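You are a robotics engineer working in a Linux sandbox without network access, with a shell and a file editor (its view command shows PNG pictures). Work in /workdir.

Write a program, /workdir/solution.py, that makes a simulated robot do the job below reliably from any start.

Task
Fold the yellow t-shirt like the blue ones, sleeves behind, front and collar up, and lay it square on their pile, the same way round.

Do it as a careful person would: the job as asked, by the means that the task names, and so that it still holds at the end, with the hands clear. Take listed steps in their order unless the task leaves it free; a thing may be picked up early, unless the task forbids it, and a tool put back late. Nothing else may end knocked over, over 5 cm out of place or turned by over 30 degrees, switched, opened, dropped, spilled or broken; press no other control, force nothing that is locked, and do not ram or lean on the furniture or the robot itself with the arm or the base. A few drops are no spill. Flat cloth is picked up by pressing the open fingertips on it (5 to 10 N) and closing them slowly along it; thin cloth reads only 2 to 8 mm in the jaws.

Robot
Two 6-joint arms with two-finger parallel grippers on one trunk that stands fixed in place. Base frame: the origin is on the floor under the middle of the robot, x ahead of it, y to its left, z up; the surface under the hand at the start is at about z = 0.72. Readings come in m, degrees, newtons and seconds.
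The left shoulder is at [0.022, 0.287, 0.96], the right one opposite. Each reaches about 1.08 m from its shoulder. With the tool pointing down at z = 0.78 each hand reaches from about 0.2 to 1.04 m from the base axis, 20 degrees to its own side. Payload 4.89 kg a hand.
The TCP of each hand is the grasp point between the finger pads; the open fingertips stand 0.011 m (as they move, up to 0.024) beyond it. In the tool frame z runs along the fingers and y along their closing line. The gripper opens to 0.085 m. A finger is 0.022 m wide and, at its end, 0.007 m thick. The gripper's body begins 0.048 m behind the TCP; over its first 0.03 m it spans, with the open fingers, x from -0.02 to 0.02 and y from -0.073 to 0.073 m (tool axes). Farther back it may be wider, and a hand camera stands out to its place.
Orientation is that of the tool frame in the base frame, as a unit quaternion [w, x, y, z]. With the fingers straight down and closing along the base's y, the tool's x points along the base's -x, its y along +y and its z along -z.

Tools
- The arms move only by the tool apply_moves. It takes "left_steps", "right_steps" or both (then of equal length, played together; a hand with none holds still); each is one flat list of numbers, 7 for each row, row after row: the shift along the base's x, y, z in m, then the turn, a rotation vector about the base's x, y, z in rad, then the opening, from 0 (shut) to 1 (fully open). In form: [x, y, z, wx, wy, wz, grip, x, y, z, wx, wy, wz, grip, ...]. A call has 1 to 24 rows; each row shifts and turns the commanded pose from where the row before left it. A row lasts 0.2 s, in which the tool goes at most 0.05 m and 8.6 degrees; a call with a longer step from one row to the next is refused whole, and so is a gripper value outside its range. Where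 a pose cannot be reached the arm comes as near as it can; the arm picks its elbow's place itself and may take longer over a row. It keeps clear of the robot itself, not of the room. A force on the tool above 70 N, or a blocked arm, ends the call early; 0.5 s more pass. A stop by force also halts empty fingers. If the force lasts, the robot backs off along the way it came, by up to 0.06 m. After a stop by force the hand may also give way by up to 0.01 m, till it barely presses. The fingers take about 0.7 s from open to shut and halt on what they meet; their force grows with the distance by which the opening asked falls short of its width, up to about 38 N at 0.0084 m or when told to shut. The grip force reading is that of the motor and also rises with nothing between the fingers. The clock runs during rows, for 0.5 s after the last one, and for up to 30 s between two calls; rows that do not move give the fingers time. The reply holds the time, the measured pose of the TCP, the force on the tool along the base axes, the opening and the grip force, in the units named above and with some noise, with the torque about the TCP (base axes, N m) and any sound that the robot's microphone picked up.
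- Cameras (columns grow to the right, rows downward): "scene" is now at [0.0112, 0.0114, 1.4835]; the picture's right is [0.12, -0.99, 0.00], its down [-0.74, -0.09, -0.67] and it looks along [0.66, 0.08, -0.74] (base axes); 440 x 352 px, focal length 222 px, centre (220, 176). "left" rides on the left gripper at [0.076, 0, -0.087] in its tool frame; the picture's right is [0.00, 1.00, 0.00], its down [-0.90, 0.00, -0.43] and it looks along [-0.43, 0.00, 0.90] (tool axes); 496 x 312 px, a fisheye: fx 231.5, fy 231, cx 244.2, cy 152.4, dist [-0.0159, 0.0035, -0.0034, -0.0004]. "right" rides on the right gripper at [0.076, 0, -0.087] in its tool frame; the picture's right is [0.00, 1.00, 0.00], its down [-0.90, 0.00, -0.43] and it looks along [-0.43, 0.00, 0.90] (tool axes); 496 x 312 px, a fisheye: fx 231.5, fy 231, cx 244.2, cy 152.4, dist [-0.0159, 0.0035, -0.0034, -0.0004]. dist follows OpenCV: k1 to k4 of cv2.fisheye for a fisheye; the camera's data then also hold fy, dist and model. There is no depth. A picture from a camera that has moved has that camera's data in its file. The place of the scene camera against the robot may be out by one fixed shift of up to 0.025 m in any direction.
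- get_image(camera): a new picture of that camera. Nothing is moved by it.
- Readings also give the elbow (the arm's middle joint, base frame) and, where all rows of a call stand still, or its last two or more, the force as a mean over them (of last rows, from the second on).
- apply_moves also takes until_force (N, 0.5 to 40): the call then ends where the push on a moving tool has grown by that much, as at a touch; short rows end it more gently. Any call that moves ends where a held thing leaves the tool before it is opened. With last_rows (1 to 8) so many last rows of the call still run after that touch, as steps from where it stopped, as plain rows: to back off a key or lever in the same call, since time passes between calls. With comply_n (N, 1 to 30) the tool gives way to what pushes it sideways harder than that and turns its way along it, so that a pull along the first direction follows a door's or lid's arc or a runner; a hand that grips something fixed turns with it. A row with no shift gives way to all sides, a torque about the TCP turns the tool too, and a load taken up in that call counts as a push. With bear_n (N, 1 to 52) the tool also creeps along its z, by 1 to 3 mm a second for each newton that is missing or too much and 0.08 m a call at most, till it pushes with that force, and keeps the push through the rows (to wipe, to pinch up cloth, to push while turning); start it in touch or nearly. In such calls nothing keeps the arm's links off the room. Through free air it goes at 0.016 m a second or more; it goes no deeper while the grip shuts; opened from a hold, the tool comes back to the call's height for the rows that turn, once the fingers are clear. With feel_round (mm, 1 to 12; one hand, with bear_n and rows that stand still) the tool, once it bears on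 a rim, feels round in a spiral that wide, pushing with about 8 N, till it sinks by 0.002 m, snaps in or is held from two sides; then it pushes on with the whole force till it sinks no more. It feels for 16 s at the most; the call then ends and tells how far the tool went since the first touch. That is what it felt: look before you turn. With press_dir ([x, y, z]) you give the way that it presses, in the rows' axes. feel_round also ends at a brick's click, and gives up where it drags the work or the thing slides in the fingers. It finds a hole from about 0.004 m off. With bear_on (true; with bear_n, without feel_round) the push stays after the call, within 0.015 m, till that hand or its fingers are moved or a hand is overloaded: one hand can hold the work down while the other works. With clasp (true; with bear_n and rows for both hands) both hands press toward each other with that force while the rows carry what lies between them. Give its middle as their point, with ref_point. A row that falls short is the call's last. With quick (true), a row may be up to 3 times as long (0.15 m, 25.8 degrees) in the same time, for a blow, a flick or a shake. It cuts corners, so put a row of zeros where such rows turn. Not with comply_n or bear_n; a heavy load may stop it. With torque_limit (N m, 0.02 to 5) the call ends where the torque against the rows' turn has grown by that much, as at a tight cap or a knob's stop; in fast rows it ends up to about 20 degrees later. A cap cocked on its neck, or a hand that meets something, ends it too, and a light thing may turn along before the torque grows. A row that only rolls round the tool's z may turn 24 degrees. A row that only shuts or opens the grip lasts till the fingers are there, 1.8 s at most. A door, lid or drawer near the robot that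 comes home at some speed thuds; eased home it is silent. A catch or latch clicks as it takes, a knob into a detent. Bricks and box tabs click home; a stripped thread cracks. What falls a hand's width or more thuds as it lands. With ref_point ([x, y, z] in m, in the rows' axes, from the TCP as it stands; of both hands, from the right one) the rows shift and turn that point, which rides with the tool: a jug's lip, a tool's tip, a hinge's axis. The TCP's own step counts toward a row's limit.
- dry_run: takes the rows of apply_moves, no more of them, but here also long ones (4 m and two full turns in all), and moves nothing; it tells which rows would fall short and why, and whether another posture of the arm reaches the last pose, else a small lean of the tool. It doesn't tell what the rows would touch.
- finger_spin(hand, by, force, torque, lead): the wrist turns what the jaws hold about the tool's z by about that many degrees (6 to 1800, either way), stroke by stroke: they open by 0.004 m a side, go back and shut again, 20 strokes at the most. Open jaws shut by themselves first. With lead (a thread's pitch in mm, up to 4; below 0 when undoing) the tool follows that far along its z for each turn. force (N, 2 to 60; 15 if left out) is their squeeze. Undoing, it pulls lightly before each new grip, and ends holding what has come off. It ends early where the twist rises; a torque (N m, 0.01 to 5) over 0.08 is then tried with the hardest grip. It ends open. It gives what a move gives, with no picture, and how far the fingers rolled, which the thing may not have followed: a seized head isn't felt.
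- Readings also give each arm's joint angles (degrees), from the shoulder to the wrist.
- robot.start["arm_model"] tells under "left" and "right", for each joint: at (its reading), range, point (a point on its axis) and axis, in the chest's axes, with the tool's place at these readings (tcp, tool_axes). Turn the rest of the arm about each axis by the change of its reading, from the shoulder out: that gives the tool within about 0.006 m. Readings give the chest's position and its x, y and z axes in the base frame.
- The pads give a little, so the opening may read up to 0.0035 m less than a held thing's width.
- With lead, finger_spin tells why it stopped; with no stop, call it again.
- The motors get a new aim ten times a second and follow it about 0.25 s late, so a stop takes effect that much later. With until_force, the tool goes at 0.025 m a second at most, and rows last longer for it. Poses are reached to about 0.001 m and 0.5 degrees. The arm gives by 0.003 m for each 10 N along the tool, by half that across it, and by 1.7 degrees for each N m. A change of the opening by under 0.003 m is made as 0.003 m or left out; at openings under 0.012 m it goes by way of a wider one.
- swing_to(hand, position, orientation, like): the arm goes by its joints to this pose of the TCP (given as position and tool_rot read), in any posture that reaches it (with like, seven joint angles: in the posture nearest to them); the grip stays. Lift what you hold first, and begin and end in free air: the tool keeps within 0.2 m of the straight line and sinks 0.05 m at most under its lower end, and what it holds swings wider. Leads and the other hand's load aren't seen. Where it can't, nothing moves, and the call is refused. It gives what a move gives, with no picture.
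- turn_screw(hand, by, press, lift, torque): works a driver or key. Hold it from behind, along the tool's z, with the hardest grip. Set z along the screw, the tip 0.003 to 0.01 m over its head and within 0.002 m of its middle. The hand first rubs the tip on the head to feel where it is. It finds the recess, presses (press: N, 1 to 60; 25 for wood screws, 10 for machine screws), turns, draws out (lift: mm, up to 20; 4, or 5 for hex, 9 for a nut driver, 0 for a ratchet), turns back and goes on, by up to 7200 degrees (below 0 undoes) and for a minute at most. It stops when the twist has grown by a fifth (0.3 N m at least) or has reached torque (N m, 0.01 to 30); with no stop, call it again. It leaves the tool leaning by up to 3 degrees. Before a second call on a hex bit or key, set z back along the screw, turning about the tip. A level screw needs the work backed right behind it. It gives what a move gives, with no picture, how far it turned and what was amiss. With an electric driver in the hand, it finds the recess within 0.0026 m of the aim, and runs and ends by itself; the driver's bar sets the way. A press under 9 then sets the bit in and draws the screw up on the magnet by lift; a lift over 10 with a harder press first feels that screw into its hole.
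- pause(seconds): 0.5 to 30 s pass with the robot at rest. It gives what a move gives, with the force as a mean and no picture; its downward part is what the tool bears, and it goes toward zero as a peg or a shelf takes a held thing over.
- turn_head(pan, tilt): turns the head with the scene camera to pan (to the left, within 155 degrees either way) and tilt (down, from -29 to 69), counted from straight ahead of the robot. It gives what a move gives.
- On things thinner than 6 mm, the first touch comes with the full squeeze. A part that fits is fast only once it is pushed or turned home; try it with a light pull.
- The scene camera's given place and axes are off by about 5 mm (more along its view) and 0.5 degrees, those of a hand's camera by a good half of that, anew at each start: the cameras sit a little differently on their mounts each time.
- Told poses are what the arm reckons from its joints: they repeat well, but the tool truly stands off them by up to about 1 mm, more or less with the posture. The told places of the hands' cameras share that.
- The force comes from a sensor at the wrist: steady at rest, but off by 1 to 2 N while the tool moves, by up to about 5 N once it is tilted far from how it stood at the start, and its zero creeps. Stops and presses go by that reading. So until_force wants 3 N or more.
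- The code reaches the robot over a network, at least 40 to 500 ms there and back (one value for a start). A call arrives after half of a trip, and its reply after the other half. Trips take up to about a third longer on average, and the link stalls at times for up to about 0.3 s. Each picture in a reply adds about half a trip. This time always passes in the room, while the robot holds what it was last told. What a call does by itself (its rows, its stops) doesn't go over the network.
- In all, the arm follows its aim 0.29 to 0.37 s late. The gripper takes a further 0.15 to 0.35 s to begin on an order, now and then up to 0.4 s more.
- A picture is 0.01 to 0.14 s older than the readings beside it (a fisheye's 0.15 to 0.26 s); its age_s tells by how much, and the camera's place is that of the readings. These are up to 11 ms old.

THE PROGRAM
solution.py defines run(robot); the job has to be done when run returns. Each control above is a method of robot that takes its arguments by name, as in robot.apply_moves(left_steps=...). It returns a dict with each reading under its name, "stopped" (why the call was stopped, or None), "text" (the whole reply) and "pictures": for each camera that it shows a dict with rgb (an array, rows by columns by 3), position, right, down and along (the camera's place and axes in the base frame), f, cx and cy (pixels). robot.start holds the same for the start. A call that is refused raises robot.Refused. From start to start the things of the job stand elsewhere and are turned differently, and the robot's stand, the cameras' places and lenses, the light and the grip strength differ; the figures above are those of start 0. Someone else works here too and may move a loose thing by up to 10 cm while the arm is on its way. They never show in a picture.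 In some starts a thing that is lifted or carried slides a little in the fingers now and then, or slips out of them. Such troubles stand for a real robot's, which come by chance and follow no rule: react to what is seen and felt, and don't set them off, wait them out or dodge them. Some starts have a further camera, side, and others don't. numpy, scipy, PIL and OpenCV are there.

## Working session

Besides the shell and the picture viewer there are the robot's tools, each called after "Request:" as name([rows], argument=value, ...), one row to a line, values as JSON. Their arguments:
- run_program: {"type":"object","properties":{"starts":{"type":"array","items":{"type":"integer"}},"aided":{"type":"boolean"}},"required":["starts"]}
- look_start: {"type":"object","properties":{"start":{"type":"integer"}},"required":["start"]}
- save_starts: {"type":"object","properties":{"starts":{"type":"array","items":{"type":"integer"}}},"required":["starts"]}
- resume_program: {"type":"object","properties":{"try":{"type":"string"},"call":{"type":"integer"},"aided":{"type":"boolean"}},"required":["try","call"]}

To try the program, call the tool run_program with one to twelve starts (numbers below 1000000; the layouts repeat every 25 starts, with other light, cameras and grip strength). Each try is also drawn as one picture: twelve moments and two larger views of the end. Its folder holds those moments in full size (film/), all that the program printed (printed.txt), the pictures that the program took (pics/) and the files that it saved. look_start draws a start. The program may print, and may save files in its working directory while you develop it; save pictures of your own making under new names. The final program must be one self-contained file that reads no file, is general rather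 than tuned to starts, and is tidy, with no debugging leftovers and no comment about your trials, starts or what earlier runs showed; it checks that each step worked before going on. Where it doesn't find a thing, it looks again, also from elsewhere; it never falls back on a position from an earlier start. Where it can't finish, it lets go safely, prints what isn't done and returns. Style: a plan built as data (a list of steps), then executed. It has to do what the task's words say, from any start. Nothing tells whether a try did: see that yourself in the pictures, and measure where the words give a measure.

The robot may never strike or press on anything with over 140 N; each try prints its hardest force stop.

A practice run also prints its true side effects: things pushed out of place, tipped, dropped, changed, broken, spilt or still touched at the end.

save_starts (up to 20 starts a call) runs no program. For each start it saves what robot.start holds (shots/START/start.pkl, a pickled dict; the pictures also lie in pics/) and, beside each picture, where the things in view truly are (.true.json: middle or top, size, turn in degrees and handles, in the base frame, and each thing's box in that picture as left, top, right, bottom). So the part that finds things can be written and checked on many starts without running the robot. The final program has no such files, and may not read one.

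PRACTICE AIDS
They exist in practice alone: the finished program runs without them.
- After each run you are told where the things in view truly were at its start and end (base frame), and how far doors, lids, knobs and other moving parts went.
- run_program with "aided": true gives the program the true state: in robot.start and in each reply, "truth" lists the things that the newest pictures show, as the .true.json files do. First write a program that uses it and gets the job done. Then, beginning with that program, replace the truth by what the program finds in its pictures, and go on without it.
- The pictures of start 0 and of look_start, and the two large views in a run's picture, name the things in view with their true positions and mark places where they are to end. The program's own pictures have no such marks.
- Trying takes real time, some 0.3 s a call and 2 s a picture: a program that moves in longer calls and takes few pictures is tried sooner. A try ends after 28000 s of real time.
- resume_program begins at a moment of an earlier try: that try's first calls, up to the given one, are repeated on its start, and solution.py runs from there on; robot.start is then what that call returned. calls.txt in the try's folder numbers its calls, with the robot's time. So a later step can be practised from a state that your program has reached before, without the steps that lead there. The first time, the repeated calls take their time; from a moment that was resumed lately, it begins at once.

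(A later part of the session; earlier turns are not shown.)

```bash
cd /workdir && cat src/f_job.py src/z_run.py dev/hooks.py dev/mk.sh
```

```text
# ---------------------------------------------------------------- the job

class Job(Cell):
    """The steps of the job. Each one looks at what it has done, and raises a Setback if that will not do."""

    def __init__(self, robot):
        super().__init__(robot)
        self.shirt = self.packet = self.hand = self.lead_side = None

    # ---- finding things

    def scan(self, find, views=()):
        """Find something in the given views, or else by turning the head about."""
        views, found = list(views), None
        for pan in (None, 0, -45, 45, -90, 90):
            if pan is not None:
                self.arms.reading = self.robot.turn_head(pan=pan, tilt=45)
                views += self.shoot("scene")
            found = find(views) if views else None
            if found is not None:
                break
        return found, views

    def survey(self):
        """Find the shirt, the table and the pile."""
        first = [] if self.sheet else [View(self.robot.start["pictures"][camera], camera, self.robot.start)
                                       for camera in ("scene", *HANDS)]
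        heap, views = self.scan(find_yellow, first)
        if heap is None:
            raise Setback("the yellow shirt is nowhere to be seen")
        close = self.look(heap, HANDS, 0.52)
        if self.table is None:
            self.table, views = self.scan(lambda views: find_table(views, heap), views + close)
        if self.table is None:
            raise Setback("the table's edges are not to be seen")
        self.sheet = Sheet(close, heap, self.table, 0.015)
        if self.pile is None:
            self.find_pile(views)

    def find_pile(self, views=()):
        spot, _ = self.scan(lambda views: find_blue(views, self.table), views)
        for height in (0.38, 0.48) if spot is not None else ():
            hand = self.best_hand(spot)
            views = [view for aside in (-0.11, 0.0) for view in self.look(spot, [hand], height, aside)]
            if len(views) == 2 and (pile := measure_pile(views[1], spot, pile_height(views, spot), self.table)):
                self.pile = pile
                return
        raise Setback("the pile of blue shirts is not to be seen")

    def refind_shirt(self):
        try:
            self.see(self.sheet.centre)
        except Setback:
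            self.survey()

    # ---- spreading the shirt out

    def spread_out(self):
        """Hang the shirt from one end and lay it down, till it lies flat and face down where it can be folded."""
        holds = [None, None]
        for _ in range(10):
            tracer = Tracer(self.sheet)
            yoke = tracer.find(YOKE, NECK)
            free = shoulders_free(self.sheet, yoke)
            tail = tracer.find(TAIL, HEM, yoke.ahead if free else None)
            self.shirt = flat_shirt(self.sheet, yoke, tail)
            if self.shirt and not face_up(yoke) and self.folding_effort(self.shirt) < (6.5 if holds[-1] else 2.5):
                return
            ends = {"shoulders": free and shoulder_grips(yoke), "hem": tail.score > 0.6 and hem_grips(self.sheet, tail)}
            ends = {end: grips for end, grips in ends.items() if grips and can_take(grips) and holds[-2:] != [end, end]}
            end = min(ends, key=lambda end: sum(radius(hand, grip.edge) for hand, grip in ends[end].items()), default=None)
            holds.append(end)
            if end:
                self.lay_by_end(ends[end], end == "shoulders", shake=not free)
            else:
                self.lay_by_far_tips()
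        raise Setback("the shirt would not lie flat")

    def folding_effort(self, shirt):
        """How awkward it is to fold shirts that lie flat at these places."""
        cost, left = 0.0, left_of(shirt.ahead)
        for side in (1, -1):
            for x, y in ((0.05, 0.0), *SLEEVE[1:3], (HALF_WIDTH, 0.3), (HALF_WIDTH, LENGTH)):
                room = self.room(shirt.place(side * x, y))
                cost += 30 * over(0.01, room) + 0.5 * over(0.06, room)
            for x, y in ((0.235, 0.14), (HALF_WIDTH, 0.385)):
                cost += np.minimum(*(pinch_effort(hand, shirt.place(side * x, y), -side * left) for hand in HANDS))
        options = []
        for side in (1, -1):
            hem, collar, fold = ({hand: shirt.place(side * SIDE[hand] * 0.068, y) for hand in HANDS} for y in (LENGTH, 0.02, 0.21))
            options.append(pair_effort(hem) + 0.5 * pair_effort(collar) + pair_effort(fold, 0.1) + 0.5 * sum(
                pinch_effort(hand, spots[hand], shirt.ahead) for hand in HANDS for spots in (hem, fold)))
        return cost + np.minimum(*options)

    def lay_by_end(self, grips, collar_first, shake):
        """Hang the shirt from both corners of one end, and lay it down with that end away from the robot."""
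        spots = {hand: grip.spot for hand, grip in grips.items()}
        line = spots["left"] - spots["right"]
        half = norm(line) / 2 + 0.002 + 0.011 * abs(unit(line) @ grips["left"].inward)
        drop = 0.03 + SHOULDER[1] * collar_first

        def wish(ends, ways):
            return self.folding_effort(Frame(ends + drop * ways, ways) if collar_first else
                                       Frame(ends - (LENGTH - drop) * ways, -ways))

        lay = self.plan_lay({hand: SIDE[hand] * half for hand in HANDS}, LENGTH - drop, HALF_WIDTH, wish, self.sheet.centre)
        self.pinch({hand: replace(grip, turn=self.turn_for(lay, spots)) for hand, grip in grips.items()})
        self.hoist(lay)
        if shake:
            self.shake()
        self.lay_down(lay)
        self.let_go(HANDS, dict.fromkeys(HANDS, lay.way))
        self.see(lay.end - 0.42 * lay.hang * lay.way)

    def far_tip(self, origin, hands):
        """The hand and the grip for the tip of the outline that is farthest from a point and within reach."""
        outline = self.sheet.outline
        worth = np.array([norm(outline - origin) - 0.02 * effort(hand, outline) - 0.005 * radius(hand, outline)
                          - 2 * over(0.0, self.room(outline)) for hand in hands])
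        i, j = np.unravel_index(worth.argmax(), worth.shape)
        return hands[i], Grip(outline[j], self.sheet.inward(outline[j]), 0.035, top=0.02 if self.sheet.area > 0.036 else 0.04)

    def trail(self, origin, hang, wish):
        """Hang the shirt from its tip farthest from a point, and lay it out long."""
        hand, grip = self.far_tip(origin, HANDS)
        lay = self.plan_lay({hand: 0.0}, hang, 0.13, lambda ends, ways: wish(hand, ends, ends - hang * ways), self.sheet.centre)
        self.pinch({hand: grip})
        self.hoist(lay)
        self.lay_down(lay)
        self.check_hold([hand])
        return hand, lay

    def lay_by_far_tips(self):
        """What hangs lowest is a corner: find two corners that way, and spread the shirt between them."""
        origin = self.sheet.centre
        if self.sheet.area < 0.07:
            hand, lay = self.trail(origin, 0.42, lambda hand, ends, lows: 2 * np.minimum(
                *(effort(either, lows + 0.05 * outward(either, lows)) for either in HANDS)))
            self.let_go([hand])
            origin = lay.end
            self.see(lay.end - 0.18 * lay.way, level=0.01)
        hand, lay = self.trail(origin, 0.47, lambda hand, ends, lows: 2 * pair_effort(
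            {hand: ends, OTHER[hand]: lows + 0.06 * outward(OTHER[hand], lows)}))
        self.see(lay.end - 0.34 * lay.way, [OTHER[hand]], 0.42, 0.01)
        other, grip = self.far_tip(lay.end, [OTHER[hand]])
        self.pinch({other: grip})
        half = norm(grip.spot - lay.end) / 2 - 0.005
        lay = self.plan_lay({hand: SIDE[hand] * half for hand in HANDS}, 0.31, 0.2, lambda ends, ways: sum(
            effort(hand, ends - 0.26 * ways + 0.08 * outward(hand, ends - 0.26 * ways)) for hand in HANDS), self.sheet.centre)
        self.hoist(lay)
        if all(map(self.arms.holds, HANDS)):
            lay = self.pull_taut(lay)
        self.lay_down(lay)
        self.let_go(HANDS)
        self.see(lay.end - 0.12 * lay.way)

    # ---- folding

    def see_in_place(self):
        """Look at the shirt, whose collar has to be where it was."""
        self.see(self.shirt.place(0, LENGTH / 2), level=0.006)
        collar = Tracer(self.sheet).find(NECKLINE, NECK, self.shirt.ahead, slack=0.15)
        if norm(collar.place(*NECK) - self.shirt.place(*NECK)) > 0.025:
            raise Setback("the shirt has shifted")

    def fold_flap(self, side, y, crease, bite, height, curl=0.0):
        """Fold the cloth at one side over a crease along the shirt; `curl` more of it is rolled up at its edge."""
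        inward, reach = -side * left_of(self.shirt.ahead), side_reach(self.sheet, self.shirt, side, y)
        grip = Grip(self.shirt.place(side * reach, y), inward, bite, top=0.015 + min(curl, 0.02))
        flap = reach - bite - crease + min(curl / 4, 0.008)
        target = self.shirt.place(side * (crease - flap + 0.006), y + 0.008 * (y < 0.2))
        hand = min(HANDS, key=lambda hand: pinch_effort(hand, grip.edge, inward) + effort(hand, target)
                   + 0.3 * abs(radius(hand, grip.edge) - 0.62))
        self.pinch({hand: grip})
        self.fold_over({hand: target}, 0.55 * flap, height, 0.035 + 0.6 * curl)
        self.see_in_place()

    def fold_side(self, side, height):
        """Fold a sleeve and its side of the body onto the back."""
        crease = self.pile.width / 2 - 0.004
        self.fold_flap(side, 0.13, crease, 0.026, height, over(0.232, side_reach(self.sheet, self.shirt, side, 0.13)))
        if side_reach(self.sheet, self.shirt, side, 0.385) > crease + 0.012:
            self.fold_flap(side, 0.385, crease - 0.007, 0.02, 0.011)
        edge = np.array([side_reach(self.sheet, self.shirt, side, y) for y in np.arange(0.06, 0.41, 0.02)])
        if np.abs(edge - crease).max() > 0.035:
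            raise Setback("the side did not fold straight")

    def middle_at(self, ys):
        return np.median([side_reach(self.sheet, self.shirt, 1, y) - side_reach(self.sheet, self.shirt, -1, y) for y in ys]) / 2

    def fold_hem(self):
        """Bring the hem up to the collar; turning the shirt over will draw it back a little."""
        shirt = self.shirt
        low, high = self.middle_at((0.36, 0.38, 0.4)), self.middle_at((0.06, 0.1, 0.14, 0.18))
        grips = end_grips(self.sheet, shirt, low, 0.066, 0.3, bite=0.035, top=0.025)
        self.pinch(grips)
        targets = {}
        for hand in HANDS:
            x, y = shirt.local(self.arms.position(hand)[:2])
            targets[hand] = shirt.place(x + high - low, 2 * (self.pile.length - 0.012) - y + 0.015)
        self.fold_over(targets, 0.14, 0.025)
        self.see_packet(shirt.place(high, 0.11), shirt.ahead, HANDS)
        if abs(self.packet.length - self.pile.length) > 0.045:
            raise Setback("the hem did not come up to the collar")

    def see_packet(self, target, ahead, hands, base=0.0):
        self.see(target, hands, 0.38 + base, 0.008 + base)
        self.packet = fit_box(self.sheet.grid, self.sheet.mask, ahead)

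    def turn_over(self):
        """Hang the folded shirt from the corners of its fold and lay it front up."""
        packet, hand = self.packet, self.best_hand(self.pile.origin)
        half = max(packet.width / 2 - 0.022, 0.066)
        grips = end_grips(self.sheet, packet, 0.0, half, 0.0, bite=0.035, rake=0.1, top=0.035)

        def wish(ends, ways):
            middle = ends - 0.08 * ways
            return (0.5 * np.abs(wrap(bearing(ways) - bearing(packet.ahead))) + 10 * over(radius(hand, middle), 0.84)
                    + 10 * over(0.18, self.pile.distance(middle)))

        lay = self.plan_lay({hand: (half + 0.002) * np.sign(packet.local(grip.edge)[0]) for hand, grip in grips.items()},
                            0.2, 0.11, wish, packet.origin)
        turn = self.turn_for(lay, {hand: grip.spot for hand, grip in grips.items()})
        self.pinch({hand: replace(grip, turn=turn) for hand, grip in grips.items()}, lay.splay)
        self.hoist(lay)
        self.lay_down(lay, 0.025)
        self.check_hold(HANDS)
        self.let_go(HANDS, dict.fromkeys(HANDS, lay.way))
        self.see_packet(lay.end - 0.08 * lay.way, -lay.way, [hand])
        self.check_neat()

    def check_neat(self):
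        if found := faults(self.sheet, self.packet, self.pile):
            raise Setback("the shirt is not folded neatly: " + ", ".join(found))

    # ---- onto the pile

    def check_pile(self):
        """Look at the pile again, since it may have been moved."""
        views = self.look(self.pile.origin, [self.best_hand(self.pile.origin)], 0.38)
        if views and (pile := measure_pile(views[0], self.pile.origin, self.pile.height, self.table)):
            self.pile = pile
        else:
            self.find_pile()

    def line_up(self):
        """Slide the folded shirt to where a straight pull on a corner of its fold takes it onto the pile."""
        self.check_pile()
        self.hand = hand = self.best_hand(self.pile.origin)
        options = []
        for side in (1, -1):
            start, cost = plan_approach(self, self.packet, hand, side)
            options.append((cost + plan_slide(self, hand, self.packet, start)[2], side, start))
        _, self.lead_side, start = min(options, key=lambda option: option[0])
        for _ in range(3):
            self.slide(hand, *plan_slide(self, hand, self.packet, start)[:2])
            self.see_packet(start.origin, start.ahead, [hand])
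            if norm(self.packet.origin - start.origin) < 0.025 and self.packet.ahead @ start.ahead > 0.97:
                return
        raise Setback("the folded shirt would not slide into line")

    def draw_onto_pile(self):
        """Lift the leading corner over the pile, so that the rest follows smoothly, and set it on the pile's corner."""
        hand, packet, pile = self.hand, self.packet, self.pile
        first = unit(packet.fold_corner(self.lead_side) - packet.origin)
        turn = wrap(bearing(pile.ahead) - bearing(packet.ahead))
        edge = packet.origin + self.sheet.extent(packet.origin, first, 0.012) * first
        self.pinch({hand: Grip(edge, -first, CORNER_BITE, rake=0.12, top=0.03, turn=turn)})
        held = self.arms.pose[hand]
        end = pile.place(*packet.local(held.position[:2]))
        stations, path, courses = plan_tow(hand, held.position[:2], bearing(first), end, bearing(first) + turn)
        rise = np.minimum(stations / 0.1, 1)
        heights = 0.02 + rise * (pile.height + np.minimum(0.11, 0.016 + 1.7 * (stations[-1] - stations)) - 0.02)
        self.arms.move(*({hand: dict(position=at(path[i], heights[i]), yaw=held.yaw + courses[i] - courses[0],
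                                     tilt=held.tilt + rise[i] * (-0.2 * heading(courses[i]) - held.tilt))}
                         for i in range(1, len(path))))
        self.check_hold([hand])
        self.let_go([hand], {hand: heading(courses[-1])})

    def check_stack(self):
        pile = self.pile
        self.see_packet(pile.origin, pile.ahead, [self.hand], pile.height)
        self.check_neat()
        corners = np.array([(-1, -1), (-1, 1), (1, 1), (1, -1)]) / 2
        offsets = pile.local(self.packet.place(*(corners * [self.packet.width, self.packet.length]).T))
        if np.abs(np.transpose(offsets) - corners * [pile.width, pile.length]).max() > 0.028:
            raise Setback("the shirt does not lie square on the pile")


@dataclass
class Step:
    """`again_from` names the step to go back to after a setback."""
    name: str
    action: Callable
    arguments: tuple = ()
    again_from: str = "spread the shirt out"


PLAN = [
    Step("find the shirt and the pile", Job.survey, again_from="find the shirt and the pile"),
    Step("spread the shirt out", Job.spread_out),
    Step("fold the first sleeve behind", Job.fold_side, (1, 0.012)),
    Step("fold the second sleeve behind", Job.fold_side, (-1, 0.019)),
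    Step("fold the hem up", Job.fold_hem),
    Step("turn the shirt front up", Job.turn_over),
    Step("line it up beside the pile", Job.line_up),
    Step("draw it onto the pile", Job.draw_onto_pile),
    Step("see that it lies square", Job.check_stack),
]
MOST_SETBACKS = 6


def run(robot):
    job, names = Job(robot), [step.name for step in PLAN]
    index, setbacks = 0, 0
    while index < len(PLAN):
        step = PLAN[index]
        try:
            step.action(job, *step.arguments)
            index += 1
        except Setback as setback:
            print(f"Could not {step.name}: {setback}.")
            job.release_all()
            setbacks += 1
            if setbacks > MOST_SETBACKS:
                print("Not done: " + "; ".join(names[index:]) + ".")
                return
            index = names.index(step.again_from)
            if index:
                job.refind_shirt()
    print("The yellow shirt lies folded on the pile.")

# ======== development hooks
import pickle, time, traceback, builtins
np.set_printoptions(precision=3, suppress=True, linewidth=200)
def log(*a):
    with open('log.txt','a') as f: builtins.print(*a,file=f)
def print(*a): log('PRINT',*a); builtins.print(*a)
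class Spy:
    def __init__(s,robot):
        s._r=robot; s.start=robot.start; s.Refused=robot.Refused; s.truth={}; s.n=0; s.t=robot.start.get('t',0); s.keep(robot.start); s.t0=time.time()
    def keep(s,rep):
        for t in rep.get('truth') or []:
            s.truth[t['name'] if 'size' not in t else 'pile%.2f'%t['centre'][2]]=t
    def __getattr__(s,name):
        f=getattr(s._r,name)
        def call(**kw):
            if s.t-s.start.get('t',0)>globals().get('LIMIT',1e9): raise TimeoutError
            try: rep=f(**kw)
            except s.Refused as e: log('REFUSED',str(e)[:300]); raise
            s.n+=1; s.keep(rep); s.t=rep.get('t',s.t)
            who='/'.join(x.name for x in traceback.extract_stack()[-9:-1] if x.name not in('play','move','run','call','<module>','press','wrapped'))[-44:]
            if name=='get_image': log(' ',s.n,'pic',kw['camera'])
            else: log(' ',s.n,f"{s.t:.1f}",who,*[f"{h[0]}{np.array(rep[h+'_position'])} F{np.array(rep[h+'_force'])} o{rep[h+'_opening']*1000:.1f}" for h in HANDS if h+'_steps' in kw],(rep.get('stopped') or '')[:90],*[l[:170] for l in rep['text'].split('\n') if l and not l.startswith(('t:','left_','right_','chest','head','stopped')) and 'joints allow' not in l])
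            return rep
        return call
    def shirt(s): return s.truth.get('yellow t-shirt')
SAVED=[0]; SPY=[None]
def save(cell,tag,views,**extra):
    SAVED[0]+=1; r=cell.robot
    log('SAVE',SAVED[0],tag,'call',r.n,{k:(np.round(v,3).tolist()) for k,v in (r.shirt() or {}).items() if k in('own_corners','lies_open','neck','top_z')})
    pickle.dump(dict(tag=tag,views=[(v.picture,v.camera,np.packbits(v.clear)) for v in views],truth=dict(r.truth),table=cell.table and vars(cell.table),pile=cell.pile and vars(cell.pile),reading={k:v for k,v in cell.arms.reading.items() if k not in('pictures','text')},n=r.n,**extra),open(f'v{SAVED[0]:02d}_{tag}.pkl','wb'))
def show(v):
    if isinstance(v,np.ndarray): return np.array2string(v) if v.size<9 else '..'
    if isinstance(v,(float,np.floating)): return f'{v:.3f}'
    if isinstance(v,Match): return f'M({show(v.origin)},{np.degrees(bearing(v.ahead)):.0f},s{v.score:.2f} '+' '.join(f'{(k if isinstance(k,str) else k[0])[:5]}{x:.2f}' for k,x in v.strokes.items())+')'
    if isinstance(v,Box): return f'B({show(v.origin)},{np.degrees(bearing(v.ahead)):.1f},{v.width:.3f}x{v.length:.3f},h{v.height:.3f})'
    if isinstance(v,Frame): return f'F({show(v.origin)},{np.degrees(bearing(v.ahead)):.1f})'
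    if isinstance(v,(Lay,Grip,Table)): return type(v).__name__+'('+' '.join(f'{k}={show(x)}' for k,x in vars(v).items())+')'
    if isinstance(v,dict): return '{'+' '.join(f'{k}:{show(x)}' for k,x in v.items())+'}'
    if isinstance(v,(list,tuple)): return '['+' '.join(map(show,v))+']'
    return str(v) if isinstance(v,(str,int,bool,np.bool_,type(None))) else '_'
def watch(owner,name,args=True,result=True):
    f=owner[name] if isinstance(owner,dict) else getattr(owner,name)
    def wrapped(*a,**k):
        if args: log(f'> [{SPY[0].n} {SPY[0].t:.0f}s]',name,*[x for x in map(show,a) if x!='_'],show(k) if k else '')
        out=f(*a,**k)
        if result: log('<',name,show(out))
        return out
    if isinstance(owner,dict): owner[name]=wrapped
    else: setattr(owner,name,wrapped)
    return wrapped
_sheet=Sheet.__init__
def _init(self,views,centre,table,height=0.004):
    self.views,self.level=list(views),height; _sheet(self,views,centre,table,height)
Sheet.__init__=_init
_see=Cell.see
def wrapped(self,*a,**k):
    out=_see(self,*a,**k); st=[x.name for x in traceback.extract_stack()[:-1] if x.name not in('wrapped','see_packet','see_in_place','lay_out')]
    save(self,st[-1],out.views,centre=out.grid.centre,level=out.level); log('  area %.3f hidden %d'%(out.area,len(out.hidden))); return out
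Cell.see=wrapped
_packet=Job.see_packet
def wrapped(self,*a,**k): _packet(self,*a,**k); log('  PACKET',show(self.packet))
Job.see_packet=wrapped
_mp=measure_pile
def measure_pile(view,centre,height,table):
    out=_mp(view,centre,height,table); log('PILE',show(out),[(k,np.round(t['centre'],3).tolist(),round(t['yaw']+90,1)) for k,t in SPY[0].truth.items() if k.startswith('pile')]); return out
_ph=pile_height
def pile_height(views,centre):
    SAVED[0]+=0; pickle.dump(dict(views=[(v.picture,v.camera,np.packbits(v.clear)) for v in views],truth=dict(SPY[0].truth),table=None,centre=centre),open(f'pile{SPY[0].n}.pkl','wb')); return _ph(views,centre)
def _setback(self,*a):
    Exception.__init__(self,*a); log('SETBACK',a,[f'{x.name}:{x.lineno}' for x in traceback.extract_stack()[-6:-1]])
Setback.__init__=_setback
for _n in WATCHED if 'WATCHED' in globals() else 'lay_by_end lay_by_far_tips trail pinch fold_flap fold_over slide hoist'.split(): watch(Job,_n,result=False)
for _n in ['pull_taut']: watch(Job,_n,args=False)
for _n in 'flat_shirt shoulders_free faults find_table plan_approach'.split(): watch(globals(),_n,args=False)
watch(Tracer,'find',args=False)
for _s in PLAN: _s.action=watch({_s.action.__name__:_s.action},_s.action.__name__,result=False)
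_run=run
def run(robot):
    SPY[0]=spy=Spy(robot)
    try: (globals().get('experiment') or _run)(spy)
    except TimeoutError: print('time limit')
    except Exception: log(traceback.format_exc()); builtins.print(traceback.format_exc()[-900:])
    log('END',spy.n,spy.t); builtins.print('t',round(spy.t),'calls',spy.n)
#!/bin/bash
cd /workdir; cat src/[a-z]_*.py dev/hooks.py "$@" > solution.py; python3 -m py_compile solution.py
```

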